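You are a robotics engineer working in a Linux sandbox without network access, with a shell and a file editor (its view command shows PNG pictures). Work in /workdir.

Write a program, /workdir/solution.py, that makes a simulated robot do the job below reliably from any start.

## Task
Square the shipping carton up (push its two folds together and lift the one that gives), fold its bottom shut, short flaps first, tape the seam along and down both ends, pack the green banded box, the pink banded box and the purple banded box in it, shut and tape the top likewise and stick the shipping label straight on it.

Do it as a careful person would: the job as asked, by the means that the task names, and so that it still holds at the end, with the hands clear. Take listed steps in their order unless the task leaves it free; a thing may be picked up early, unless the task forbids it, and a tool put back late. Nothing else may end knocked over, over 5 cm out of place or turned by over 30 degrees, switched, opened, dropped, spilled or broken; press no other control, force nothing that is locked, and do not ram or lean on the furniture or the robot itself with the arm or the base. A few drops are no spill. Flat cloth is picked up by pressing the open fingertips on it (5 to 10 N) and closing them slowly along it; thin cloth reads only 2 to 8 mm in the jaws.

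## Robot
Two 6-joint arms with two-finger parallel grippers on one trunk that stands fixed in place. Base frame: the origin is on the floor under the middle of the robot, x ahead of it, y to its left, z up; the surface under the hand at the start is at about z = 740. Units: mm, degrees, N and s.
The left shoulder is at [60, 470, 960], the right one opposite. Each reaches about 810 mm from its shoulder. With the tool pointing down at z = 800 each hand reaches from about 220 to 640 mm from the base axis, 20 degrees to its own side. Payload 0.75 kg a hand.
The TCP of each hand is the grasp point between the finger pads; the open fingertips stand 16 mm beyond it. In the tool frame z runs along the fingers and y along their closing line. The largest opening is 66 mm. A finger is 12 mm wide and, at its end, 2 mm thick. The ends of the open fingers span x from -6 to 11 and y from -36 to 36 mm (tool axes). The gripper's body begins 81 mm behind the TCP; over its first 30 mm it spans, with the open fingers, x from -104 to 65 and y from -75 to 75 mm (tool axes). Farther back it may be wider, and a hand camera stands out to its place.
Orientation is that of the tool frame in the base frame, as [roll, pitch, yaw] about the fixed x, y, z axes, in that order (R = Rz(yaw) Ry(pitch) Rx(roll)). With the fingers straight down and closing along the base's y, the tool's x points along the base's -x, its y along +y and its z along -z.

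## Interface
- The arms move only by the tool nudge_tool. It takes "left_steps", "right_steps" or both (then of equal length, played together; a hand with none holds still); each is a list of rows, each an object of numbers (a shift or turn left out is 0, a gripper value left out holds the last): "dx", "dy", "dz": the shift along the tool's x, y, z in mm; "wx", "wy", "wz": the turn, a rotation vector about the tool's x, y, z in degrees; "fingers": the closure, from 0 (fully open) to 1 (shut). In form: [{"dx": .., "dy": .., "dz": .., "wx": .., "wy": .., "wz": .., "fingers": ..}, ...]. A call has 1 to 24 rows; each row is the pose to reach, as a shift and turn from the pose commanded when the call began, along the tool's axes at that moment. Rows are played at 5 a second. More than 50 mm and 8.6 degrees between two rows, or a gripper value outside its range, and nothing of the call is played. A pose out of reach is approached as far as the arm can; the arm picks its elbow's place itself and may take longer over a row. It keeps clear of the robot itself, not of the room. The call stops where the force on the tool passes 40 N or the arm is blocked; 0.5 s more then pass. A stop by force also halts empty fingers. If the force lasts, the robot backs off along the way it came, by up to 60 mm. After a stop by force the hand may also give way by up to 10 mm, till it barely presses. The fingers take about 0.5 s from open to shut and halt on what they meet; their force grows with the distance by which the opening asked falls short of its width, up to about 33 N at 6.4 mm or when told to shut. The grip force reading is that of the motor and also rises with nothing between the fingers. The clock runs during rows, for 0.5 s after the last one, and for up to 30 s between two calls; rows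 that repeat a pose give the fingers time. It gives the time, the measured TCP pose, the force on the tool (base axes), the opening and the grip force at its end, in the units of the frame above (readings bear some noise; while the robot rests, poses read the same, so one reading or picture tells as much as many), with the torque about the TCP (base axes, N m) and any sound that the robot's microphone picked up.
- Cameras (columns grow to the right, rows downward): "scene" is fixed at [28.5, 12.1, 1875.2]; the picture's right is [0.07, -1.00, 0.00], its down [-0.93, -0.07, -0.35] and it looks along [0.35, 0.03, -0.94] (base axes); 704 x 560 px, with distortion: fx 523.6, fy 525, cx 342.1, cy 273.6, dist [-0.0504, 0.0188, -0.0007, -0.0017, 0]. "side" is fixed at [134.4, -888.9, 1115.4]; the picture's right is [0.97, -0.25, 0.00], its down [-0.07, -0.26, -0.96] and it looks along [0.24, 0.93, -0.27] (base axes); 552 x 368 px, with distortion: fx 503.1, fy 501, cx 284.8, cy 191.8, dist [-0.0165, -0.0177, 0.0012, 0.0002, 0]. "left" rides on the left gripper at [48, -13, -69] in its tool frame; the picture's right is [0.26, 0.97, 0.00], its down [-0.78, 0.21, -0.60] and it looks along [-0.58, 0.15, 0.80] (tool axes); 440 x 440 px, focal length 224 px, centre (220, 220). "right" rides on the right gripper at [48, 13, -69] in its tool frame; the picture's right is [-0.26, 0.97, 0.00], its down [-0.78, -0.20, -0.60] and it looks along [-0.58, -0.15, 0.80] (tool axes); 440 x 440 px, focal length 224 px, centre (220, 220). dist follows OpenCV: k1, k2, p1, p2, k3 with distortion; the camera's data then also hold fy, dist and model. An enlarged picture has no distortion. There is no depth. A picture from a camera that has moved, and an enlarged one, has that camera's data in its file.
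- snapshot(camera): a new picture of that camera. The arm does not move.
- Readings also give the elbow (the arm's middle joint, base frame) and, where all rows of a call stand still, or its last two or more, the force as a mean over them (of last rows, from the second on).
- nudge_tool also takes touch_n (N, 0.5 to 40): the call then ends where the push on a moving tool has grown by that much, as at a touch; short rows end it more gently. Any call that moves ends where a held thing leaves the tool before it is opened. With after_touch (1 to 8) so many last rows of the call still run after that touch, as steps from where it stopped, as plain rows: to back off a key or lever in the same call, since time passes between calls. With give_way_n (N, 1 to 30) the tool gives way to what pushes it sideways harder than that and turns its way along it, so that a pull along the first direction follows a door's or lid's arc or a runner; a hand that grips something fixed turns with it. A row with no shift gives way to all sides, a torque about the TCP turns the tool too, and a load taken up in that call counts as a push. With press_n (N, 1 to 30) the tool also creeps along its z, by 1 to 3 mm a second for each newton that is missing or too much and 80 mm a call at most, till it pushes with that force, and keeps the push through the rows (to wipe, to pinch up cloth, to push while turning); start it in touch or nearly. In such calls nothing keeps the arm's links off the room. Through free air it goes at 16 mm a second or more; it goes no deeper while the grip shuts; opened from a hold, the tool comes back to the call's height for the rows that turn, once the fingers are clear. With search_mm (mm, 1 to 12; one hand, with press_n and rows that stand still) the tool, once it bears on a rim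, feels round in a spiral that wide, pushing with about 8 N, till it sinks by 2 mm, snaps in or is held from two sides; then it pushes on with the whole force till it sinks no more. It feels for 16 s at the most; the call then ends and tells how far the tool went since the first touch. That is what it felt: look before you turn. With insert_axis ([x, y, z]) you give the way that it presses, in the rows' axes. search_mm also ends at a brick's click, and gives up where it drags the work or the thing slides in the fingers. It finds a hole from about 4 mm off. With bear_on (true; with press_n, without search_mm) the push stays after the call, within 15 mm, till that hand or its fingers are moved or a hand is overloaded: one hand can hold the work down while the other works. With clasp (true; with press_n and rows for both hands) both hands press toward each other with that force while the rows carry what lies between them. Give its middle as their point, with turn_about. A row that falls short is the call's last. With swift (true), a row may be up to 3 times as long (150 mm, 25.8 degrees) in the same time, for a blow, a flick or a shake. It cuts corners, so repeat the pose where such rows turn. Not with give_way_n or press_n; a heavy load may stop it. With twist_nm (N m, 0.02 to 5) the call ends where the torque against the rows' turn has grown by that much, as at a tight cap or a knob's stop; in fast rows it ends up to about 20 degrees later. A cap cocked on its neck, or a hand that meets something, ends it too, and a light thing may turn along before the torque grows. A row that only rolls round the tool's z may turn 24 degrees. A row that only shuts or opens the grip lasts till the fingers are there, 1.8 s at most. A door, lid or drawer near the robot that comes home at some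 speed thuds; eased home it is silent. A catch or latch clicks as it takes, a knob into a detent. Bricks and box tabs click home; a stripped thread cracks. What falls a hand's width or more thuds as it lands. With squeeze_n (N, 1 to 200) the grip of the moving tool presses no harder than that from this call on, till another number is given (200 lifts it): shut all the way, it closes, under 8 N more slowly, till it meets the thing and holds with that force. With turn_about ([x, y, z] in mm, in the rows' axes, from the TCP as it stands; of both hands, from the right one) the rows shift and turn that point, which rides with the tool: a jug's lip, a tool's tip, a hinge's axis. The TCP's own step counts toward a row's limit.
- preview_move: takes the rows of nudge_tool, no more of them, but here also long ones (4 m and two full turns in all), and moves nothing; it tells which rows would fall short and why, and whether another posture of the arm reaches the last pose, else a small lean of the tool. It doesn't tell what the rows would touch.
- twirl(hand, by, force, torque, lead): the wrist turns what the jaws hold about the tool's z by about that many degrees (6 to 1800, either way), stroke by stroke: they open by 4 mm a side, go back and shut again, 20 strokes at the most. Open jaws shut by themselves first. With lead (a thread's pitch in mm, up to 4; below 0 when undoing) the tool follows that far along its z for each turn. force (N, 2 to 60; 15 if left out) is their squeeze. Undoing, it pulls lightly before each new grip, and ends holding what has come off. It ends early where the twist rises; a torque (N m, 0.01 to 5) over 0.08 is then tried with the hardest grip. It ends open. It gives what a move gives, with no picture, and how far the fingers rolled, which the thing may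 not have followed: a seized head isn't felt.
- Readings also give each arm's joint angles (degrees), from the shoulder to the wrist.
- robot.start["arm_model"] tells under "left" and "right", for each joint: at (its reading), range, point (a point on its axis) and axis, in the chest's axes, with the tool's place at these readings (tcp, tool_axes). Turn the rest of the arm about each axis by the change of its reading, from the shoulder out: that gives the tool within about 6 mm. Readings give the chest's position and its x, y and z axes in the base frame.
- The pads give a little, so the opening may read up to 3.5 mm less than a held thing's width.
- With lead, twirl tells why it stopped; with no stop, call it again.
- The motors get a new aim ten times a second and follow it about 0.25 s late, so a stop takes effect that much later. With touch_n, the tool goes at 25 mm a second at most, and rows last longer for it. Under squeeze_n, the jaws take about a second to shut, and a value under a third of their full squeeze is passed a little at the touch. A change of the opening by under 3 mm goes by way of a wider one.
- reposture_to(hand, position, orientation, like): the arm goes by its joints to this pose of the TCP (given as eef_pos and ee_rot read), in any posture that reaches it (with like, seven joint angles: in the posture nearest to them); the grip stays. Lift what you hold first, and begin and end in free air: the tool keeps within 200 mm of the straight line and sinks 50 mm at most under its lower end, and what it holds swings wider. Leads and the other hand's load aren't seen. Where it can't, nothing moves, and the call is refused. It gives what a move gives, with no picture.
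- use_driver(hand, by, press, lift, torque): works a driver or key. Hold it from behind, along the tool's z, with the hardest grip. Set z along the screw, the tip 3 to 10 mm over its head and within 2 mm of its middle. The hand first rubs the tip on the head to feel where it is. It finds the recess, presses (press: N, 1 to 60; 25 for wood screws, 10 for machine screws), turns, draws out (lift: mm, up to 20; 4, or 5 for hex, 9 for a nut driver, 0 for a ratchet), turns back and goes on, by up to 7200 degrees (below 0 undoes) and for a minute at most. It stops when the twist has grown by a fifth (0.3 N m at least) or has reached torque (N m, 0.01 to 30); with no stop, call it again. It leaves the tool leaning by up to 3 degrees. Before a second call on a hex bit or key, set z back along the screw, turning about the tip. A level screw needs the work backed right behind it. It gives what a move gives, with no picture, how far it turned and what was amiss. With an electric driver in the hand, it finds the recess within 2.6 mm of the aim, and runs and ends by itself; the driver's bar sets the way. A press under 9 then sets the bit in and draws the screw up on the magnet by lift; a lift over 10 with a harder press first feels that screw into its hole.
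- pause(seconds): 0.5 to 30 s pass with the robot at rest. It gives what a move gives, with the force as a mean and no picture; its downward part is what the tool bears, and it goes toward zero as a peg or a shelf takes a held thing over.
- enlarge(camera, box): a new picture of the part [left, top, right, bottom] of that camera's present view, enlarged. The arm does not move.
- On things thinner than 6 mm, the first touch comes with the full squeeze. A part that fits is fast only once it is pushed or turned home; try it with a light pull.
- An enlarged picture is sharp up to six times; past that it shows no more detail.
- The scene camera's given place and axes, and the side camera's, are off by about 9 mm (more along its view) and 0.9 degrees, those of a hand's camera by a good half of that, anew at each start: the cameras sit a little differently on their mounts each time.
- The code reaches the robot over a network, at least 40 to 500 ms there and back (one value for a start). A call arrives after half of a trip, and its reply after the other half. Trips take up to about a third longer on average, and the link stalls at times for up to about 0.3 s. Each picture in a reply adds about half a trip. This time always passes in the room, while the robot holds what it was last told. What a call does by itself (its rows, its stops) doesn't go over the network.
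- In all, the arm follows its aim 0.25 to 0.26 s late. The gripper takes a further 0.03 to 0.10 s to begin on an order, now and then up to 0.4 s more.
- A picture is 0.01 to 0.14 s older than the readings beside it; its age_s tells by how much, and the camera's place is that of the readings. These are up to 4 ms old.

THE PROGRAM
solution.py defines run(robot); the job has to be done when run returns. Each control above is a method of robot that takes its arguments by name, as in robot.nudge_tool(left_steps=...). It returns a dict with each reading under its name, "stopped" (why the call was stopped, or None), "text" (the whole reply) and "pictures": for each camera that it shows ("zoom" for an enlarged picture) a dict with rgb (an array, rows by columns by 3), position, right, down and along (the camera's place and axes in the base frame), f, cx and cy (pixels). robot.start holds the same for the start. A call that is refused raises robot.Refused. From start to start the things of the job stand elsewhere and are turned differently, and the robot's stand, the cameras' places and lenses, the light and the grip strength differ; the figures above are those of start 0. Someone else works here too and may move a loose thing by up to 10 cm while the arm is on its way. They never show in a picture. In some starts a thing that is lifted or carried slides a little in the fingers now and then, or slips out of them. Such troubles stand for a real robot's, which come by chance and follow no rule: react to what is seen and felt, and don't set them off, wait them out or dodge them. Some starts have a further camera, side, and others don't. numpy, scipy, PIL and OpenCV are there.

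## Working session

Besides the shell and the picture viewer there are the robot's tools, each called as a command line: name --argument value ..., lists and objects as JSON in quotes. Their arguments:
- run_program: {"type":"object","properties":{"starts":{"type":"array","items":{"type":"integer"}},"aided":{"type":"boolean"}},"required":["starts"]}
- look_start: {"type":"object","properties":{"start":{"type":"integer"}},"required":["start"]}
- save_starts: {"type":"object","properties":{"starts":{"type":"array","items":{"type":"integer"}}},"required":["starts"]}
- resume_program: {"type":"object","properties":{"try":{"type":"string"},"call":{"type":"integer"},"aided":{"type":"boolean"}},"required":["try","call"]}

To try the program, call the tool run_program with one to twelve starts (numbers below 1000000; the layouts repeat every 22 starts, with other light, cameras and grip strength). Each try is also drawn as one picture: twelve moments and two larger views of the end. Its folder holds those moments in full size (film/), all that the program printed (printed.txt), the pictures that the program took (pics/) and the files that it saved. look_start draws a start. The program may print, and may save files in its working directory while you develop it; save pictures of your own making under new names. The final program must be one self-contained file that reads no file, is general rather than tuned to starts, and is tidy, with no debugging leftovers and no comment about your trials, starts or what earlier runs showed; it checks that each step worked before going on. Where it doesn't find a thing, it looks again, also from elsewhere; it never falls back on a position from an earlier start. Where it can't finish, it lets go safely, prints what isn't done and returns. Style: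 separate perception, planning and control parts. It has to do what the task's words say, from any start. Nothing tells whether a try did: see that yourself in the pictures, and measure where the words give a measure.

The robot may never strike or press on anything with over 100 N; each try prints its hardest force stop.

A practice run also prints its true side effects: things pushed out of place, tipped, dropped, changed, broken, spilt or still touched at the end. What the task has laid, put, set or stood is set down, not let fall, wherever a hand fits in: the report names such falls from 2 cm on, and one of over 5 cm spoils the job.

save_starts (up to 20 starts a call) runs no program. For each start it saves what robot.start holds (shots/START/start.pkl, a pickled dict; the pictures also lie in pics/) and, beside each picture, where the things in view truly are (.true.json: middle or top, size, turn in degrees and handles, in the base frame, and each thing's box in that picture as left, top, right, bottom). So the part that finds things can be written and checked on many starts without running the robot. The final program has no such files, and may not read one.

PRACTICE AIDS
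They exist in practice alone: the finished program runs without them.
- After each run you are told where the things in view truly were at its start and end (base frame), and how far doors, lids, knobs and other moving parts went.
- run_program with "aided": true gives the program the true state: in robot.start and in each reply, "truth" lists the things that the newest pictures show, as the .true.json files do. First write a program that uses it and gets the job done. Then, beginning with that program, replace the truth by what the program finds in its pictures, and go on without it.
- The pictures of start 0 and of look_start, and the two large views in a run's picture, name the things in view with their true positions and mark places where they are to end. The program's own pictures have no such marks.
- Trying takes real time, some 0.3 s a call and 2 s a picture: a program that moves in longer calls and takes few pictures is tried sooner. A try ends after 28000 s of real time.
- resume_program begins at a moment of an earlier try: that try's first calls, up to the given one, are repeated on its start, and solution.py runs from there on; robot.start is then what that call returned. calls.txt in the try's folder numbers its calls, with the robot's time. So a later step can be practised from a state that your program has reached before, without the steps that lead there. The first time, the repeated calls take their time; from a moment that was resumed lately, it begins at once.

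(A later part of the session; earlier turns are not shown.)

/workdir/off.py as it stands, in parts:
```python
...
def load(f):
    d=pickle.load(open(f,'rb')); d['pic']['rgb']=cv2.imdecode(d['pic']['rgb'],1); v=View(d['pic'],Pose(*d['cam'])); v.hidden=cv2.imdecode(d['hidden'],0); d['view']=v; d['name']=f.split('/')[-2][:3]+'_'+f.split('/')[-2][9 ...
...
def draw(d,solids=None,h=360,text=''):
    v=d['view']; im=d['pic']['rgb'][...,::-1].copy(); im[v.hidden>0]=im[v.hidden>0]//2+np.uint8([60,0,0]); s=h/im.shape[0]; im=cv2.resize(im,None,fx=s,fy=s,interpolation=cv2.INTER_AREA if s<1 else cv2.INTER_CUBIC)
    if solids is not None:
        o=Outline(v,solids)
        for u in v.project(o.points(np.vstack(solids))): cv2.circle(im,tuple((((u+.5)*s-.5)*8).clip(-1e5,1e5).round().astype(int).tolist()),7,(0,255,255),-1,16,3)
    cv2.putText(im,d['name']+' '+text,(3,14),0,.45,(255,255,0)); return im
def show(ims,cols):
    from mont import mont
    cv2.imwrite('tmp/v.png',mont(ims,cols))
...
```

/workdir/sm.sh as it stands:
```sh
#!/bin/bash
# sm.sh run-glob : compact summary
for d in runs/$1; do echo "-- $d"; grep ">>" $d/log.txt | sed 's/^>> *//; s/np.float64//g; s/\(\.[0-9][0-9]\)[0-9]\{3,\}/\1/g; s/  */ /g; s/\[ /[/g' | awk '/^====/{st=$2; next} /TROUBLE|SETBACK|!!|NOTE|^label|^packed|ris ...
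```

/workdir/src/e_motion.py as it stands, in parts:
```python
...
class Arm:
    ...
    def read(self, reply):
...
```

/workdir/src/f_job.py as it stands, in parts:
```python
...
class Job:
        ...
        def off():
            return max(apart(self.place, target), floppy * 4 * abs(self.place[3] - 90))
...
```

run_program --starts '[56,59,60,61,62,63,64,65]' --aided true

```text
start 56: the program ran to its end; ended at 1104 s after 523 calls; force stops 0; side effects: none; picture: runs/068_start56/film.png
truly, at the start (base frame, mm): shipping carton middle [444.0, 110.0, 742.0], turned -97.0 degrees; green banded box middle [433.0, 533.0, 800.0], turned -153.0 degrees; shipping carton inside top [386.0, 117.0, 826.0], turned -97.0 degrees; pink banded box middle [481.0, 445.0, 800.0], turned -151.0 degrees; purple banded box middle [530.0, 358.0, 800.0], turned -149.0 degrees; shipping label middle [417.0, -422.0, 821.0], turned -91.0 degrees; shipping carton back bottom flap middle [319.0, -41.0, 751.0], turned to 0.0 degrees (shut 90.0, open 0.0); shipping carton back wall middle [425.0, -53.0, 751.0], turned to 178.0 degrees (shut 90.0, open 0.0); shipping carton right bottom flap middle [318.0, -79.0, 745.0], turned to -0.0 degrees (shut 90.0, open 0.0); shipping carton right wall middle [420.0, -91.0, 745.0], turned to 2.0 degrees (shut 90.0, open 0.0); shipping carton front bottom flap middle [338.0, 123.0, 742.0], turned to 0.0 degrees (shut 90.0, open 0.0); shipping carton back top flap middle [531.0, -66.0, 751.0], turned to 0.0 degrees (shut 90.0, open 0.0); shipping carton left bottom flap middle [346.0, 160.0, 749.0], turned to 0.0 degrees (shut 90.0, open 0.0); shipping carton left wall middle [448.0, 148.0, 749.0], turned to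 2.0 degrees (shut 90.0, open 0.0); red tape gun middle [418.0, -280.0, 775.0], turned 4.0 degrees; goods board middle [481.0, 445.0, 743.0], turned -151.0 degrees
truly, at the end (base frame, mm): shipping carton middle [395.0, 47.0, 806.0], turned -34.0 degrees; green banded box middle [418.0, -61.0, 801.0], turned -122.0 degrees; shipping carton inside top [349.0, -23.0, 748.0], turned -34.0 degrees; pink banded box middle [278.0, 27.0, 801.0], turned -123.0 degrees; purple banded box middle [349.0, -23.0, 797.0], turned -123.0 degrees; shipping label middle [325.0, -57.0, 873.0], turned 56.0 degrees; shipping carton back top flap middle [326.0, -59.0, 871.0], turned to 89.9 degrees (shut 90.0, open 0.0); red tape gun middle [419.0, -273.0, 775.0], turned 3.0 degrees; label feeder middle [445.0, -422.0, 783.0], turned -91.0 degrees; shipping carton right top flap middle [415.0, -68.0, 867.0], turned to 89.8 degrees (shut 90.0, open 0.0); shipping carton back wall middle [303.0, -94.0, 806.0], turned to 90.6 degrees (shut 90.0, open 0.0); tape gun board middle [436.0, -352.0, 743.0], turned -91.0 degrees; shipping carton left top flap middle [283.0, 21.0, 867.0], turned to 89.8 degrees (shut 90.0, open 0.0); shipping carton front top flap middle [372.0, 12.0, 871.0], turned to 90.1 degrees (shut 90.0, open 0.0); shipping carton right wall middle [450.0, -91.0, 806.0], turned to 89.4 degrees (shut 90.0, open 0.0); shipping carton left wall middle [248.0, 44.0, 806.0], turned to 89.4 degrees (shut 90.0, open 0.0)
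truly, parts that move: shipping carton back bottom flap turns from 90 (shut) to 0 (open) degrees: 0 at the start, -1.5 to 90.5 on the way, 90 at the end; shipping carton back wall turns from 90 (shut) to 0 (open) degrees: 178 at the start, 45 to 178 on the way, 90.6 at the end; shipping carton right bottom flap turns from 90 (shut) to 0 (open) degrees: -0 at the start, -0 to 152.9 on the way, 89.7 at the end; shipping carton right wall turns from 90 (shut) to 0 (open) degrees: 2 at the start, 2 to 135 on the way, 89.4 at the end; shipping carton front bottom flap turns from 90 (shut) to 0 (open) degrees: 0 at the start, -1.5 to 90.4 on the way, 90 at the end; shipping carton back top flap turns from 90 (shut) to 0 (open) degrees: 0 at the start, -1.5 to 90.3 on the way, 89.9 at the end; shipping carton left bottom flap turns from 90 (shut) to 0 (open) degrees: 0 at the start, 0 to 150.2 on the way, 89.7 at the end; shipping carton left wall turns from 90 (shut) to 0 (open) degrees: 2 at the start, 2 to 135 on the way, 89.4 at the end

start 59: the program ran to its end; ended at 1328 s after 556 calls; force stops 0; side effects: none; picture: runs/068_start59/film.png
truly, at the start (base frame, mm): shipping carton middle [378.0, 113.0, 742.0], turned -90.0 degrees; green banded box middle [487.0, 317.0, 800.0], turned -14.0 degrees; shipping carton inside top [319.0, 113.0, 826.0], turned -90.0 degrees; pink banded box middle [507.0, 415.0, 800.0], turned -12.0 degrees; purple banded box middle [527.0, 513.0, 800.0], turned -10.0 degrees; shipping label middle [413.0, -417.0, 821.0], turned -90.0 degrees; shipping carton back bottom flap middle [271.0, -52.0, 751.0], turned to 0.0 degrees (shut 90.0, open 0.0); shipping carton back wall middle [378.0, -52.0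, 751.0], turned to 178.0 degrees (shut 90.0, open 0.0); shipping carton front bottom flap middle [271.0, 113.0, 742.0], turned to 0.0 degrees (shut 90.0, open 0.0); shipping carton right bottom flap middle [275.0, -90.0, 745.0], turned to -0.0 degrees (shut 90.0, open 0.0); shipping carton left bottom flap middle [275.0, 151.0, 749.0], turned to 0.0 degrees (shut 90.0, open 0.0); shipping carton right wall middle [378.0, -90.0, 745.0], turned to 2.0 degrees (shut 90.0, open 0.0); shipping carton left wall middle [378.0, 151.0, 749.0], turned to 2.0 degrees (shut 90.0, open 0.0); shipping carton back top flap middle [485.0, -52.0, 751.0], turned to 0.0 degrees (shut 90.0, open 0.0); shipping carton front top flap middle [485.0, 113.0, 742.0], turned to 0.0 degrees (shut 90.0, open 0.0); shipping carton left top flap middle [481.0, 151.0, 749.0], turned to 0.0 degrees (shut 90.0, open 0.0)
truly, at the end (base frame, mm): shipping carton middle [398.0, 34.0, 806.0], turned -31.0 degrees; green banded box middle [428.0, -77.0, 801.0], turned 60.0 degrees; shipping carton inside top [354.0, -38.0, 748.0], turned -31.0 degrees; pink banded box middle [275.0, 7.0, 801.0], turned 58.0 degrees; purple banded box middle [351.0, -39.0, 797.0], turned 59.0 degrees; shipping label middle [332.0, -72.0, 873.0], turned 60.0 degrees; shipping carton back top flap middle [332.0, -75.0, 871.0], turned to 90.1 degrees (shut 90.0, open 0.0); label feeder middle [440.0, -417.0, 783.0], turned -90.0 degrees; red tape gun middle [419.0, -263.0, 775.0], turned 5.0 degrees; shipping carton right top flap middle [422.0, -80.0, 867.0], turned to 89.8 degrees (shut 90.0, open 0.0); shipping carton back wall middle [310.0, -111.0, 806.0], turned to 90.1 degrees (shut 90.0, open 0.0); tape gun board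 middle [429.0, -347.0, 743.0], turned -90.0 degrees; shipping carton right wall middle [458.0, -102.0, 806.0], turned to 89.9 degrees (shut 90.0, open 0.0); shipping carton left top flap middle [285.0, 3.0, 867.0], turned to 89.8 degrees (shut 90.0, open 0.0); shipping carton front top flap middle [376.0, -2.0, 871.0], turned to 90.1 degrees (shut 90.0, open 0.0); goods board middle [507.0, 415.0, 743.0], turned -12.0 degrees
truly, parts that move: shipping carton back bottom flap turns from 90 (shut) to 0 (open) degrees: 0 at the start, -1.5 to 90.5 on the way, 90 at the end; shipping carton back wall turns from 90 (shut) to 0 (open) degrees: 178 at the start, 45 to 178 on the way, 90.1 at the end; shipping carton front bottom flap turns from 90 (shut) to 0 (open) degrees: 0 at the start, -1.5 to 90.5 on the way, 90 at the end; shipping carton right bottom flap turns from 90 (shut) to 0 (open) degrees: -0 at the start, -0 to 154 on the way, 89.7 at the end; shipping carton left bottom flap turns from 90 (shut) to 0 (open) degrees: 0 at the start, 0 to 140.5 on the way, 89.7 at the end; shipping carton right wall turns from 90 (shut) to 0 (open) degrees: 2 at the start, 2 to 135 on the way, 89.9 at the end; shipping carton left wall turns from 90 (shut) to 0 (open) degrees: 2 at the start, 2 to 135 on the way, 89.9 at the end; shipping carton back top flap turns from 90 (shut) to 0 (open) degrees: 0 at the start, -0.7 to 90.3 on the way, 90.1 at the end

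start 60: the program ran to its end; ended at 1131 s after 523 calls; force stops 2, the hardest at 40 N; side effects: none; picture: runs/068_start60/film.png
truly, at the start (base frame, mm): shipping carton middle [441.0, 123.0, 742.0], turned -87.0 degrees; green banded box middle [622.0, 494.0, 800.0], turned 109.0 degrees; shipping carton inside top [383.0, 120.0, 826.0], turned -87.0 degrees; pink banded box middle [529.0, 458.0, 800.0], turned 111.0 degrees; purple banded box middle [436.0, 422.0, 800.0], turned 113.0 degrees; shipping label middle [454.0, -413.0, 821.0], turned -92.0 degrees; shipping carton back bottom flap middle [345.0, -48.0, 751.0], turned to 0.0 degrees (shut 90.0, open 0.0); shipping carton right bottom flap middle [351.0, -85.0, 745.0], turned to -0.0 degrees (shut 90.0, open 0.0); shipping carton front bottom flap middle [335.0, 117.0, 742.0], turned to 0.0 degrees (shut 90.0, open 0.0); shipping carton left bottom flap middle [337.0, 155.0, 749.0], turned to 0.0 degrees (shut 90.0, open 0.0); shipping carton back wall middle [451.0, -42.0, 751.0], turned to 178.0 degrees (shut 90.0, open 0.0); shipping carton right wall middle [453.0, -79.0, 745.0], turned to 2.0 degrees (shut 90.0, open 0.0); shipping carton left wall middle [439.0, 160.0, 749.0], turned to 2.0 degrees (shut 90.0, open 0.0); shipping carton back top flap middle [557.0, -36.0, 751.0], turned to 0.0 degrees (shut 90.0, open 0.0); shipping carton front top flap middle [548.0, 129.0, 742.0], turned to 0.0 degrees (shut 90.0, open 0.0); shipping carton left top flap middle [542.0, 166.0, 749.0], turned to 0.0 degrees (shut 90.0, open 0.0)
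truly, at the end (base frame, mm): shipping carton middle [396.0, 48.0, 806.0], turned -31.0 degrees; green banded box middle [416.0, -57.0, 801.0], turned -117.0 degrees; shipping carton inside top [353.0, -24.0, 748.0], turned -31.0 degrees; pink banded box middle [276.0, 25.0, 801.0], turned -122.0 degrees; purple banded box middle [349.0, -17.0, 797.0], turned -120.0 degrees; shipping label middle [329.0, -58.0, 873.0], turned 59.0 degrees; shipping carton back top flap middle [325.0, -57.0, 871.0], turned to 89.9 degrees (shut 90.0, open 0.0); shipping carton right top flap middle [419.0, -62.0, 867.0], turned to 89.8 degrees (shut 90.0, open 0.0); red tape gun middle [456.0, -267.0, 775.0], turned 3.0 degrees; shipping carton back wall middle [304.0, -93.0, 806.0], turned to 87.9 degrees (shut 90.0, open 0.0); label feeder middle [480.0, -413.0, 783.0], turned -92.0 degrees; shipping carton left top flap middle [281.0, 17.0, 867.0], turned to 89.8 degrees (shut 90.0, open 0.0); tape gun board middle [471.0, -343.0, 743.0], turned -92.0 degrees; shipping carton front top flap middle [374.0, 12.0, 871.0], turned to 90.1 degrees (shut 90.0, open 0.0); shipping carton right wall middle [454.0, -85.0, 806.0], turned to 92.1 degrees (shut 90.0, open 0.0); shipping carton left wall middle [245.0, 40.0, 806.0], turned to 92.1 degrees (shut 90.0, open 0.0)
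truly, parts that move: shipping carton back bottom flap turns from 90 (shut) to 0 (open) degrees: 0 at the start, -1.5 to 90.3 on the way, 90 at the end; shipping carton right bottom flap turns from 90 (shut) to 0 (open) degrees: -0 at the start, -0 to 148.1 on the way, 89.7 at the end; shipping carton front bottom flap turns from 90 (shut) to 0 (open) degrees: 0 at the start, -1.5 to 90.3 on the way, 90 at the end; shipping carton left bottom flap turns from 90 (shut) to 0 (open) degrees: 0 at the start, 0 to 148.4 on the way, 89.7 at the end; shipping carton back wall turns from 90 (shut) to 0 (open) degrees: 178 at the start, 45 to 178 on the way, 87.9 at the end; shipping carton right wall turns from 90 (shut) to 0 (open) degrees: 2 at the start, 2 to 135 on the way, 92.1 at the end; shipping carton left wall turns from 90 (shut) to 0 (open) degrees: 2 at the start, 2 to 135 on the way, 92.1 at the end; shipping carton back top flap turns from 90 (shut) to 0 (open) degrees: 0 at the start, -1.5 to 90.3 on the way, 89.9 at the end

start 61: the program ran to its end; ended at 1240 s after 504 calls; force stops 0; side effects: none; picture: runs/068_start61/film.png
truly, at the start (base frame, mm): shipping carton middle [361.0, 95.0, 742.0], turned -85.0 degrees; green banded box middle [473.0, 508.0, 800.0], turned -172.0 degrees; shipping carton inside top [302.0, 90.0, 826.0], turned -85.0 degrees; pink banded box middle [491.0, 410.0, 800.0], turned -170.0 degrees; purple banded box middle [509.0, 311.0, 800.0], turned -168.0 degrees; shipping label middle [413.0, -406.0, 821.0], turned -86.0 degrees; shipping carton back bottom flap middle [269.0, -79.0, 751.0], turned to 0.0 degrees (shut 90.0, open 0.0); shipping carton back wall middle [375.0, -69.0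, 751.0], turned to 178.0 degrees (shut 90.0, open 0.0); shipping carton right bottom flap middle [276.0, -116.0, 745.0], turned to -0.0 degrees (shut 90.0, open 0.0); shipping carton front bottom flap middle [254.0, 86.0, 742.0], turned to 0.0 degrees (shut 90.0, open 0.0); shipping carton right wall middle [378.0, -107.0, 745.0], turned to 2.0 degrees (shut 90.0, open 0.0); shipping carton left bottom flap middle [255.0, 123.0, 749.0], turned to 0.0 degrees (shut 90.0, open 0.0); shipping carton left wall middle [357.0, 132.0, 749.0], turned to 2.0 degrees (shut 90.0, open 0.0); shipping carton back top flap middle [481.0, -60.0, 751.0], turned to 0.0 degrees (shut 90.0, open 0.0); shipping carton front top flap middle [467.0, 104.0, 742.0], turned to 0.0 degrees (shut 90.0, open 0.0); shipping carton left top flap middle [460.0, 141.0, 749.0], turned to 0.0 degrees (shut 90.0, open 0.0)
truly, at the end (base frame, mm): shipping carton middle [396.0, 37.0, 806.0], turned -32.0 degrees; green banded box middle [426.0, -74.0, 801.0], turned -122.0 degrees; shipping carton inside top [351.0, -34.0, 748.0], turned -32.0 degrees; pink banded box middle [283.0, 10.0, 801.0], turned -122.0 degrees; purple banded box middle [353.0, -32.0, 797.0], turned -122.0 degrees; shipping label middle [327.0, -68.0, 873.0], turned 58.0 degrees; shipping carton back top flap middle [328.0, -70.0, 871.0], turned to 89.8 degrees (shut 90.0, open 0.0); label feeder middle [440.0, -404.0, 783.0], turned -86.0 degrees; red tape gun middle [412.0, -258.0, 775.0], turned 5.0 degrees; shipping carton right top flap middle [419.0, -77.0, 867.0], turned to 89.8 degrees (shut 90.0, open 0.0); shipping carton back wall middle [306.0, -106.0, 806.0], turned to 89.8 degrees (shut 90.0, open 0.0); tape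 gun board middle [423.0, -335.0, 743.0], turned -86.0 degrees; shipping carton left top flap middle [283.0, 8.0, 867.0], turned to 89.8 degrees (shut 90.0, open 0.0); shipping carton right wall middle [454.0, -99.0, 806.0], turned to 90.2 degrees (shut 90.0, open 0.0); shipping carton front top flap middle [374.0, 1.0, 871.0], turned to 90.1 degrees (shut 90.0, open 0.0); goods board middle [491.0, 410.0, 743.0], turned -170.0 degrees
truly, parts that move: shipping carton back bottom flap turns from 90 (shut) to 0 (open) degrees: 0 at the start, 0 to 90.4 on the way, 90 at the end; shipping carton back wall turns from 90 (shut) to 0 (open) degrees: 178 at the start, 45 to 178 on the way, 89.8 at the end; shipping carton right bottom flap turns from 90 (shut) to 0 (open) degrees: -0 at the start, -0 to 150 on the way, 89.7 at the end; shipping carton front bottom flap turns from 90 (shut) to 0 (open) degrees: 0 at the start, 0 to 90.4 on the way, 90 at the end; shipping carton right wall turns from 90 (shut) to 0 (open) degrees: 2 at the start, 2 to 135 on the way, 90.2 at the end; shipping carton left bottom flap turns from 90 (shut) to 0 (open) degrees: 0 at the start, 0 to 150.7 on the way, 89.7 at the end; shipping carton left wall turns from 90 (shut) to 0 (open) degrees: 2 at the start, 2 to 135 on the way, 90.2 at the end; shipping carton back top flap turns from 90 (shut) to 0 (open) degrees: 0 at the start, -1.5 to 90.3 on the way, 89.8 at the end

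start 62: the program ran to its end; ended at 1096 s after 502 calls; force stops 0; side effects: none; picture: runs/068_start62/film.png
truly, at the start (base frame, mm): shipping carton middle [370.0, 98.0, 742.0], turned -74.0 degrees; green banded box middle [460.0, 396.0, 800.0], turned -100.0 degrees; shipping carton inside top [314.0, 82.0, 826.0], turned -74.0 degrees; pink banded box middle [560.0, 382.0, 800.0], turned -98.0 degrees; purple banded box middle [659.0, 369.0, 800.0], turned -96.0 degrees; shipping label middle [411.0, -421.0, 821.0], turned -90.0 degrees; shipping carton back bottom flap middle [313.0, -90.0, 751.0], turned to -0.0 degrees (shut 90.0, open 0.0); shipping carton right bottom flap middle [327.0, -125.0, 745.0], turned to 0.4 degrees (shut 90.0, open 0.0); shipping carton back wall middle [415.0, -60.0, 751.0], turned to 178.0 degrees (shut 90.0, open 0.0); shipping carton front bottom flap middle [267.0, 69.0, 742.0], turned to 0.0 degrees (shut 90.0, open 0.0); shipping carton left bottom flap middle [261.0, 106.0, 749.0], turned to 0.0 degrees (shut 90.0, open 0.0); shipping carton right wall middle [425.0, -97.0, 745.0], turned to 2.0 degrees (shut 90.0, open 0.0); shipping carton left wall middle [360.0, 134.0, 749.0], turned to 2.0 degrees (shut 90.0, open 0.0); shipping carton back top flap middle [518.0, -31.0, 751.0], turned to 0.0 degrees (shut 90.0, open 0.0); red tape gun middle [409.0, -279.0, 775.0], turned 5.0 degrees; shipping carton right top flap middle [524.0, -68.0, 745.0], turned to -0.0 degrees (shut 90.0, open 0.0)
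truly, at the end (base frame, mm): shipping carton middle [397.0, 38.0, 806.0], turned -31.0 degrees; green banded box middle [424.0, -74.0, 801.0], turned 59.0 degrees; shipping carton inside top [353.0, -34.0, 748.0], turned -31.0 degrees; pink banded box middle [274.0, 13.0, 801.0], turned 57.0 degrees; purple banded box middle [354.0, -35.0, 797.0], turned 58.0 degrees; shipping label middle [327.0, -65.0, 873.0], turned 60.0 degrees; shipping carton back top flap middle [326.0, -67.0, 871.0], turned to 89.9 degrees (shut 90.0, open 0.0); label feeder middle [437.0, -420.0, 783.0], turned -90.0 degrees; red tape gun middle [417.0, -269.0, 775.0], turned 6.0 degrees; shipping carton right top flap middle [420.0, -73.0, 867.0], turned to 89.8 degrees (shut 90.0, open 0.0); shipping carton back wall middle [305.0, -103.0, 806.0], turned to 87.9 degrees (shut 90.0, open 0.0); tape gun board middle [426.0, -351.0, 743.0], turned -90.0 degrees; shipping carton left top flap middle [282.0, 7.0, 867.0], turned to 89.8 degrees (shut 90.0, open 0.0); shipping carton front top flap middle [375.0, 2.0, 871.0], turned to 90.1 degrees (shut 90.0, open 0.0); shipping carton right wall middle [455.0, -96.0, 806.0], turned to 92.1 degrees (shut 90.0, open 0.0); shipping carton left wall middle [247.0, 30.0, 806.0], turned to 92.1 degrees (shut 90.0, open 0.0)
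truly, parts that move: shipping carton back bottom flap turns from 90 (shut) to 0 (open) degrees: -0 at the start, -1.5 to 90.4 on the way, 90 at the end; shipping carton right bottom flap turns from 90 (shut) to 0 (open) degrees: 0.4 at the start, 0.4 to 152.2 on the way, 89.7 at the end; shipping carton back wall turns from 90 (shut) to 0 (open) degrees: 178 at the start, 45 to 178 on the way, 87.9 at the end; shipping carton front bottom flap turns from 90 (shut) to 0 (open) degrees: 0 at the start, -1.5 to 90.5 on the way, 90 at the end; shipping carton left bottom flap turns from 90 (shut) to 0 (open) degrees: 0 at the start, 0 to 153.6 on the way, 89.7 at the end; shipping carton right wall turns from 90 (shut) to 0 (open) degrees: 2 at the start, 2 to 135 on the way, 92.1 at the end; shipping carton left wall turns from 90 (shut) to 0 (open) degrees: 2 at the start, 2 to 135 on the way, 92.1 at the end; shipping carton back top flap turns from 90 (shut) to 0 (open) degrees: 0 at the start, -1.5 to 90.3 on the way, 89.9 at the end

start 63: the program ran to its end; ended at 1022 s after 501 calls; force stops 0; side effects: none; picture: runs/068_start63/film.png
truly, at the start (base frame, mm): shipping carton middle [378.0, 113.0, 742.0], turned -90.0 degrees; green banded box middle [526.0, 365.0, 800.0], turned -25.0 degrees; shipping carton inside top [319.0, 113.0, 826.0], turned -90.0 degrees; pink banded box middle [566.0, 457.0, 800.0], turned -23.0 degrees; purple banded box middle [606.0, 549.0, 800.0], turned -21.0 degrees; shipping label middle [413.0, -417.0, 821.0], turned -90.0 degrees; shipping carton back bottom flap middle [271.0, -52.0, 751.0], turned to 0.0 degrees (shut 90.0, open 0.0); shipping carton back wall middle [378.0, -52.0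, 751.0], turned to 178.0 degrees (shut 90.0, open 0.0); shipping carton right bottom flap middle [275.0, -90.0, 745.0], turned to -0.0 degrees (shut 90.0, open 0.0); shipping carton front bottom flap middle [271.0, 113.0, 742.0], turned to 0.0 degrees (shut 90.0, open 0.0); shipping carton left bottom flap middle [275.0, 151.0, 749.0], turned to 0.0 degrees (shut 90.0, open 0.0); shipping carton right wall middle [378.0, -90.0, 745.0], turned to 2.0 degrees (shut 90.0, open 0.0); shipping carton left wall middle [378.0, 151.0, 749.0], turned to 2.0 degrees (shut 90.0, open 0.0); shipping carton back top flap middle [485.0, -52.0, 751.0], turned to 0.0 degrees (shut 90.0, open 0.0); shipping carton front top flap middle [485.0, 113.0, 742.0], turned to 0.0 degrees (shut 90.0, open 0.0); shipping carton left top flap middle [481.0, 151.0, 749.0], turned to 0.0 degrees (shut 90.0, open 0.0)
truly, at the end (base frame, mm): shipping carton middle [399.0, 43.0, 806.0], turned -34.0 degrees; green banded box middle [418.0, -70.0, 801.0], turned 56.0 degrees; shipping carton inside top [352.0, -27.0, 748.0], turned -34.0 degrees; pink banded box middle [278.0, 24.0, 801.0], turned 55.0 degrees; purple banded box middle [364.0, -28.0, 797.0], turned 56.0 degrees; shipping label middle [327.0, -60.0, 873.0], turned 57.0 degrees; shipping carton back top flap middle [328.0, -62.0, 871.0], turned to 89.9 degrees (shut 90.0, open 0.0); label feeder middle [439.0, -417.0, 783.0], turned -90.0 degrees; red tape gun middle [414.0, -263.0, 775.0], turned 5.0 degrees; shipping carton right top flap middle [418.0, -72.0, 867.0], turned to 89.8 degrees (shut 90.0, open 0.0); shipping carton back wall middle [305.0, -97.0, 806.0], turned to 90.1 degrees (shut 90.0, open 0.0); tape gun board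 middle [428.0, -347.0, 743.0], turned -90.0 degrees; shipping carton left top flap middle [286.0, 17.0, 867.0], turned to 89.8 degrees (shut 90.0, open 0.0); shipping carton front top flap middle [376.0, 8.0, 871.0], turned to 90.1 degrees (shut 90.0, open 0.0); shipping carton right wall middle [453.0, -95.0, 806.0], turned to 89.9 degrees (shut 90.0, open 0.0); shipping carton left wall middle [251.0, 41.0, 806.0], turned to 89.9 degrees (shut 90.0, open 0.0)
truly, parts that move: shipping carton back bottom flap turns from 90 (shut) to 0 (open) degrees: 0 at the start, 0 to 90.6 on the way, 90 at the end; shipping carton back wall turns from 90 (shut) to 0 (open) degrees: 178 at the start, 45 to 178 on the way, 90.1 at the end; shipping carton right bottom flap turns from 90 (shut) to 0 (open) degrees: -0 at the start, -0 to 153.6 on the way, 89.7 at the end; shipping carton front bottom flap turns from 90 (shut) to 0 (open) degrees: 0 at the start, 0 to 90.6 on the way, 90 at the end; shipping carton left bottom flap turns from 90 (shut) to 0 (open) degrees: 0 at the start, 0 to 155.8 on the way, 89.7 at the end; shipping carton right wall turns from 90 (shut) to 0 (open) degrees: 2 at the start, 2 to 135 on the way, 89.9 at the end; shipping carton left wall turns from 90 (shut) to 0 (open) degrees: 2 at the start, 2 to 135 on the way, 89.9 at the end; shipping carton back top flap turns from 90 (shut) to 0 (open) degrees: 0 at the start, -1.4 to 90.3 on the way, 89.9 at the end

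start 64: the program ran to its end; ended at 1061 s after 489 calls; force stops 0; side effects: none; picture: runs/068_start64/film.png
truly, at the start (base frame, mm): shipping carton middle [412.0, 102.0, 742.0], turned -80.0 degrees; green banded box middle [566.0, 355.0, 800.0], turned 83.0 degrees; shipping carton inside top [354.0, 92.0, 826.0], turned -80.0 degrees; pink banded box middle [466.0, 363.0, 800.0], turned 85.0 degrees; purple banded box middle [366.0, 371.0, 800.0], turned 87.0 degrees; shipping label middle [433.0, -405.0, 821.0], turned -76.0 degrees; shipping carton back bottom flap middle [336.0, -79.0, 752.0], turned to 0.0 degrees (shut 90.0, open 0.0); shipping carton right bottom flap middle [347.0, -115.0, 745.0], turned to -0.0 degrees (shut 90.0, open 0.0); shipping carton back wall middle [441.0, -60.0, 752.0], turned to 178.0 degrees (shut 90.0, open 0.0); shipping carton front bottom flap middle [307.0, 83.0, 742.0], turned to 0.0 degrees (shut 90.0, open 0.0); red tape gun middle [397.0, -268.0, 775.0], turned 19.0 degrees; shipping carton left bottom flap middle [304.0, 121.0, 749.0], turned to 0.0 degrees (shut 90.0, open 0.0); shipping carton back top flap middle [546.0, -41.0, 752.0], turned to 0.0 degrees (shut 90.0, open 0.0); shipping carton left wall middle [405.0, 139.0, 749.0], turned to 2.0 degrees (shut 90.0, open 0.0); goods board middle [466.0, 363.0, 743.0], turned 85.0 degrees; shipping carton front top flap middle [517.0, 121.0, 742.0], turned to 0.0 degrees (shut 90.0, open 0.0)
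truly, at the end (base frame, mm): shipping carton middle [403.0, 48.0, 806.0], turned -34.0 degrees; green banded box middle [427.0, -64.0, 801.0], turned -122.0 degrees; shipping carton inside top [356.0, -21.0, 748.0], turned -34.0 degrees; pink banded box middle [286.0, 26.0, 801.0], turned -123.0 degrees; purple banded box middle [355.0, -22.0, 797.0], turned -123.0 degrees; shipping label middle [336.0, -56.0, 874.0], turned 57.0 degrees; shipping carton back top flap middle [338.0, -60.0, 871.0], turned to 89.9 degrees (shut 90.0, open 0.0); red tape gun middle [406.0, -256.0, 775.0], turned 10.0 degrees; label feeder middle [458.0, -399.0, 783.0], turned -76.0 degrees; shipping carton right top flap middle [424.0, -69.0, 867.0], turned to 89.8 degrees (shut 90.0, open 0.0); tape gun board middle [430.0, -334.0, 743.0], turned -76.0 degrees; shipping carton back wall middle [314.0, -95.0, 806.0], turned to 92.3 degrees (shut 90.0, open 0.0); shipping carton left top flap middle [293.0, 23.0, 867.0], turned to 89.8 degrees (shut 90.0, open 0.0); goods board middle [466.0, 363.0, 743.0], turned 85.0 degrees; shipping carton front top flap middle [379.0, 14.0, 871.0], turned to 90.1 degrees (shut 90.0, open 0.0); shipping carton right wall middle [460.0, -91.0, 806.0], turned to 87.7 degrees (shut 90.0, open 0.0)
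truly, parts that move: shipping carton back bottom flap turns from 90 (shut) to 0 (open) degrees: 0 at the start, 0 to 90.5 on the way, 90 at the end; shipping carton right bottom flap turns from 90 (shut) to 0 (open) degrees: -0 at the start, -0 to 153.8 on the way, 89.7 at the end; shipping carton back wall turns from 90 (shut) to 0 (open) degrees: 178 at the start, 45 to 178 on the way, 92.3 at the end; shipping carton front bottom flap turns from 90 (shut) to 0 (open) degrees: 0 at the start, 0 to 90.5 on the way, 90 at the end; shipping carton left bottom flap turns from 90 (shut) to 0 (open) degrees: 0 at the start, 0 to 154.4 on the way, 89.7 at the end; shipping carton back top flap turns from 90 (shut) to 0 (open) degrees: 0 at the start, -1.5 to 90.3 on the way, 89.9 at the end; shipping carton left wall turns from 90 (shut) to 0 (open) degrees: 2 at the start, 2 to 135 on the way, 87.7 at the end; shipping carton front top flap turns from 90 (shut) to 0 (open) degrees: 0 at the start, -1 to 90.3 on the way, 90.1 at the end

start 65: the program ran to its end; ended at 1042 s after 504 calls; force stops 1, the hardest at 40 N; side effects: none; picture: runs/068_start65/film.png
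truly, at the start (base frame, mm): green banded box middle [623.0, 498.0, 800.0], turned 111.0 degrees; shipping carton inside top [364.0, 149.0, 826.0], turned -100.0 degrees; pink banded box middle [531.0, 458.0, 800.0], turned 113.0 degrees; purple banded box middle [439.0, 419.0, 800.0], turned 115.0 degrees; shipping label middle [409.0, -405.0, 821.0], turned -92.0 degrees; shipping carton back wall middle [395.0, -24.0, 751.0], turned to 178.0 degrees (shut 90.0, open 0.0); shipping carton back bottom flap middle [290.0, -6.0, 751.0], turned to 0.0 degrees (shut 90.0, open 0.0); shipping carton right wall middle [388.0, -61.0, 745.0], turned to 2.0 degrees (shut 90.0, open 0.0); shipping carton right bottom flap middle [287.0, -44.0, 745.0], turned to -0.0 degrees (shut 90.0, open 0.0); shipping carton back top flap middle [500.0, -42.0, 751.0], turned to 0.0 degrees (shut 90.0, open 0.0); shipping carton front bottom flap middle [317.0, 157.0, 742.0], turned to 0.0 degrees (shut 90.0, open 0.0); shipping carton left wall middle [429.0, 176.0, 749.0], turned to 2.0 degrees (shut 90.0, open 0.0); shipping carton left bottom flap middle [327.0, 193.0, 749.0], turned to 0.0 degrees (shut 90.0, open 0.0); shipping carton front top flap middle [527.0, 121.0, 742.0], turned to 0.0 degrees (shut 90.0, open 0.0); red tape gun middle [413.0, -263.0, 775.0], turned 3.0 degrees; shipping carton left top flap middle [530.0, 159.0, 749.0], turned to 0.0 degrees (shut 90.0, open 0.0)
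truly, at the end (base frame, mm): shipping carton middle [396.0, 48.0, 806.0], turned -35.0 degrees; green banded box middle [414.0, -63.0, 801.0], turned -124.0 degrees; shipping carton inside top [347.0, -21.0, 748.0], turned -35.0 degrees; pink banded box middle [277.0, 27.0, 801.0], turned -124.0 degrees; purple banded box middle [345.0, -20.0, 797.0], turned -125.0 degrees; shipping label middle [321.0, -57.0, 873.0], turned 54.0 degrees; shipping carton back top flap middle [328.0, -59.0, 871.0], turned to 89.9 degrees (shut 90.0, open 0.0); label feeder middle [435.0, -406.0, 783.0], turned -92.0 degrees; red tape gun middle [402.0, -259.0, 775.0], turned 5.0 degrees; shipping carton right top flap middle [414.0, -70.0, 867.0], turned to 89.8 degrees (shut 90.0, open 0.0); shipping carton back wall middle [303.0, -93.0, 806.0], turned to 92.3 degrees (shut 90.0, open 0.0); tape gun board middle [427.0, -336.0, 743.0], turned -92.0 degrees; shipping carton left top flap middle [285.0, 25.0, 867.0], turned to 89.8 degrees (shut 90.0, open 0.0); shipping carton front top flap middle [371.0, 14.0, 871.0], turned to 90.1 degrees (shut 90.0, open 0.0); shipping carton right wall middle [449.0, -93.0, 806.0], turned to 87.7 degrees (shut 90.0, open 0.0); shipping carton left wall middle [250.0, 48.0, 806.0], turned to 87.7 degrees (shut 90.0, open 0.0)
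truly, parts that move: shipping carton back wall turns from 90 (shut) to 0 (open) degrees: 178 at the start, 45 to 178 on the way, 92.3 at the end; shipping carton back bottom flap turns from 90 (shut) to 0 (open) degrees: 0 at the start, 0 to 90.4 on the way, 90 at the end; shipping carton right wall turns from 90 (shut) to 0 (open) degrees: 2 at the start, 2 to 135 on the way, 87.7 at the end; shipping carton right bottom flap turns from 90 (shut) to 0 (open) degrees: -0 at the start, -0 to 152.5 on the way, 89.7 at the end; shipping carton back top flap turns from 90 (shut) to 0 (open) degrees: 0 at the start, -1.5 to 90.3 on the way, 89.9 at the end; shipping carton front bottom flap turns from 90 (shut) to 0 (open) degrees: 0 at the start, 0 to 90.5 on the way, 90 at the end; shipping carton left wall turns from 90 (shut) to 0 (open) degrees: 2 at the start, 2 to 135 on the way, 87.7 at the end; shipping carton left bottom flap turns from 90 (shut) to 0 (open) degrees: 0 at the start, 0 to 155.6 on the way, 89.7 at the end
```

```bash
cd /workdir && ./sm.sh '068*' 'rise\|packed\|label held'; grep -h '>> tape' runs/068*/log.txt | awk '{print $3,$4,$NF}' | sort | uniq -c | tr -s ' ' | tr '\n' ';'; echo; cut -c1-170 tmp/kick.txt | head -90
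```

```text
-- runs/068_start56
seal2: SETBACK it slipped out of the fingers
label: label [1.8 -1.1 0. ] -0.00 1.00 1.00
-- runs/068_start59
top: !! #373 ['stopped in row 1 (left hand): the held thing left the tool; the commanded pose is now the measured o
label: label [2.9 -1.8 0. ] 1.30 1.00 1.00
-- runs/068_start60
seal: !! #190 ['stopped in row 7 (right hand): the force on the tool passed its limit at 40 N (the readings are from
green: SETBACK it slipped out of the fingers
seal2: !! #408 ['heard: rip', 'stopped in row 3 (right hand): the force on the tool passed its limit at 40 N (the rea
label: label [-0.8 -1.1 0. ] 0.71 1.00 1.00
-- runs/068_start61
green: SETBACK it slipped out of the fingers
label: label [3.1 -0.4 0. ] 0.43 1.00 1.00
-- runs/068_start62
top: !! #348 ['stopped in row 3 (left hand): the held thing left the tool; the commanded pose is now the measured o
label: label [3.6 -2.2 0. ] 0.74 1.00 1.00
-- runs/068_start63
label: label [2. -1. 0.] 0.09 1.00 1.00
-- runs/068_start64
label: label [2.3 -1.9 0. ] 1.07 1.00 1.00
-- runs/068_start65
top: !! #339 ['stopped in row 3 (left hand): the held thing left the tool; the commanded pose is now the measured o
seal2: !! #430 ['stopped in row 7 (right hand): the force on the tool passed its limit at 40 N (the readings are from
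label: label [3.3 2.7 0. ] -0.31 1.00 1.00
 10 -1 58 rr; 5 -1 58 rrr; 1 -1 58 rsrr; 2 0 -55 22.3; 15 0 -55 r; 1 0 -55 rr; 11 0 -55 rrr; 1 0 -55 rrrr; 2 0 -55 rrrrr; 3 0 0 rr; 13 0 0 rrr; 1 0 112 r; 4 0 112 rr; 12 0 112 rrr; 1 0 56 r; 7 0 56 rr; 8 0 56 rrr; 1 0 56 rrrrr; 10 1 8 rr; 4 1 8 rrr; 1 1 8 rrsr; 1 1 8 srsr;
== stand
stand l box n3 2@6 3@3 3@19 | turn: pose = self.close_on(lambda pose: [turn.hands(pose, 0, out=4
stand r carton n1 6@18 | turn: pose = self.close_on(lambda pose: [turn.hands(pose, 0, out=4
== bottom
bottom TROUBLE the right arm cannot reach n4 0@3 0@11 0@16 0@19 |  [ 414.  -22. 1081.] shift_sleeve:self.close_on(lambda _: [round_flaps(carton, self.
bottom l carton n14 5@0 5@1 5@5 5@6 | crease_longs: motion.together([shifted(clear, along * 150 + Z * 30, along 
bottom l slack n1 17@18 | shift_sleeve: self.close_on(lambda _: [round_flaps(carton, self.place, 46,
bottom r carton n14 5@0 5@1 5@5 5@6 | crease_longs: motion.together([shifted(clear, along * 150 + Z * 30, along 
bottom r slack n3 2@8 10@6 13@21 | shift_sleeve: self.close_on(lambda _: [round_flaps(carton, self.place, 46,
== seal
seal r plate n4 1@5 3@8 3@20 5@13 | put_gun_back: motion.move(right=[pivot[0].shifted(Z * -2)] * 2, free=False
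seal r q5 n2 8@20 12@1 | take_gun: motion.move(right=(gun @ GUN_GRIP).shifted(Z * 50))
== flip
== green
green l carton n15 -2@0 -2@1 -2@3 -2@5 | lower_box: motion.move(left=[back, back.shifted(Z * 120)], step=12)
== top
top l carton n18 -1@0 -1@1 -1@2 -1@3 | crease_longs: motion.together([shifted(clear, along * 150 + Z * 30, along 
top r carton n18 -1@0 -1@1 -1@2 -1@3 | crease_longs: motion.together([shifted(clear, along * 150 + Z * 30, along 
== seal2
seal2 gun-plate n18 6@0 6@1 6@2 6@3 | leave_seam: self.roll(off, rolling(pose, self.gun_grip, x, 120, np.inter
seal2 l q5 n7 11@1 11@6 11@14 11@19 | carry: motion.together([carrying(pose.toward(end, t), force, lift=l
seal2 r plate n5 1@5 1@10 3@8 3@20 | put_gun_back: motion.move(right=[pivot[0].shifted(Z * -2)] * 2, free=False
seal2 r q5 n3 8@20 10@10 12@1 | take_gun: motion.move(right=(gun @ GUN_GRIP).shifted(Z * 50))
== label
```

```bash
cd /workdir && for d in runs/06[78]*; do echo -n "${d:5:3}_${d:14} "; grep -h '>> tape\|==== seal2' $d/log.txt | awk '/====/{printf "| "; next} {printf "%s ", ($NF ~ /^[rs]+$/ ? $NF : "-")}'; echo; done; grep -n "class Face" -A45 src/d_planning.py
```

```text
067_47 rr r rrr rrr rr rrr rr | rr r rrsrr rr rr rr rrsr 
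067_50 rr r rrr rrr rrr rrr rr | rrr - - r rrr rr rrr rr 
067_52 rr r rrr rrr rrr rr rrr | rr r rrrr rr rrr rr rrr 
067_53 rr r rrr rrr rrr rr rr | rr r rrrr rr rrr rr rr 
067_55 rr r rrr rrr rrr rrr rrr | rr r rrr rrr rrr rrr rrr 
067_56 rr r rrr rrr rrr rrr rrr 
067_57 rrr r rrrr rrr rr rrr rrr | rrr - rr rrr rr rrr rr 
067_58 rr r rrr rr rrr rrr rrr | rrr r rrr rrrr rr rrr rrr 
068_56 rrr r rrr rrr rr rrr rr | rr r rrrrr rr rr rr rr 
068_59 rr r rrr rrr rrr rrr rr | rrr r rrr rrr rrr rrr rr 
068_60 rr r rrr rrr rr rrr rrr | rsrr - - r rr rrr r rrr srsr 
068_61 rr r rrr rrr rrr rr rr | rr rr rrr r rrrrr rrr rrsr 
068_62 rr r rrr rrr rrr rrr rrr | rr r rrrrr rrr rr rrr rrr 
068_63 rrr r rrrr rr rr rrr rr | rrr r rrr rrr rrr rrr rr 
068_64 rr r rrr rrr rr rrr rr | rr r rrr rrr rrr rr rrr 
068_65 rrr r rrr rrr rrr rr rr | rr r rrr rrr rr rrr rr 
300:class Face:
301-    """The tape's track on the first end wall (side -1), the lid (0) or the last end wall (1).
302-
303-    The gun stands as square to it as the table and the robot's plate allow, lest it pry the fingers open.
304-    """
305-
306-    def __init__(self, pose, grip, side):
307-        self.pose, self.grip, self.side = pose, grip, side
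308-        self.normal = pose.R @ (X * side if side else Z)
309-        self.forces = (5.5, 6.3, 7.0) if side else (10.0, 12.0, 14.0)       # the tape takes from about 4 N on
310-
311-    def roller(self, along, out=0.0, force=0.0):
312-        """The roller at a height on a wall or at a length on the lid, `out` from where the face should be."""
313-        if self.side:
314-            lean = -62.0 if self.side < 0 else np.interp(self.pose.p[2] + along, (815, 865), (68, 81))
315-            stop = rolling(self.pose, self.grip, self.side * ON_END, along, lean)
316-        else:
317-            stop = rolling(self.pose, self.grip, along, ON_TOP, np.interp(along, (-55, 112), (-3, 18)))
318-        return Stop(stop.pose.shifted(self.normal * out), None, -self.normal * force, stop.at)
319-
320-
321-def astride_seam(pose, height, force=0.0):
322-    """The open left hand with one finger on each long flap."""
323-    return Stop(pose @ tip_at((30, 0, LID + 2 + height), aim(180, 55)), 0, -Z * force)
324-
325-
326-def beside_seam(pose, height, force=0.0):
327-    return Stop(pose @ tip_at((30, -58, LID + 3 + height), aim(115, 40)), 1, -Z * force)
328-
329-
330-# -- Packing
331-BOX_WEIGHT = 2.0
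332-BOX_GRIP = Pose((14, 0, 100), aim(0, 74))       # the TCP in a box's frame
333-OVER_THE_TABLE = vec(380, 340, 1080)            # the TCP between the boxes and the carton, with a box above the flaps
334-SLOTS = {"green": -1, "pink": 1, "purple": 0}   # along the carton: the two outer boxes go in first
335-
336-
337-def box_frame(place):
338-    """A box's frame, with x the way along it that points away from the left shoulder."""
339-    outward = heading(place[:2] - SHOULDER["left"][:2])
340-    return level(place[0], place[1], BOARDS, outward + wrap(place[2] - outward, 180))
341-
342-
343-def box_grasp(box):
344-    """The TCP on a standing box; the hand leans a little where the arm would be stretched or near the wall."""
345-    def strain(pose):
```

```bash
cd /workdir && cat > tmp/last.py <<'E'
exec(open('/workdir/off.py').read())
ims=[]
for p in sys.argv[1:]:
    F=sorted(glob.glob('runs/%s/view_*.pkl'%p))[-3:]
    for f in F:
        d=load(f); d['view'].hidden[:]=0; ims.append(draw(d,None,330))
show(ims,6)
E
python3 tmp/last.py 068_start60 068_start61 067_start47 067_start50 067_start57 068_start56
```

```text
(no output)
```

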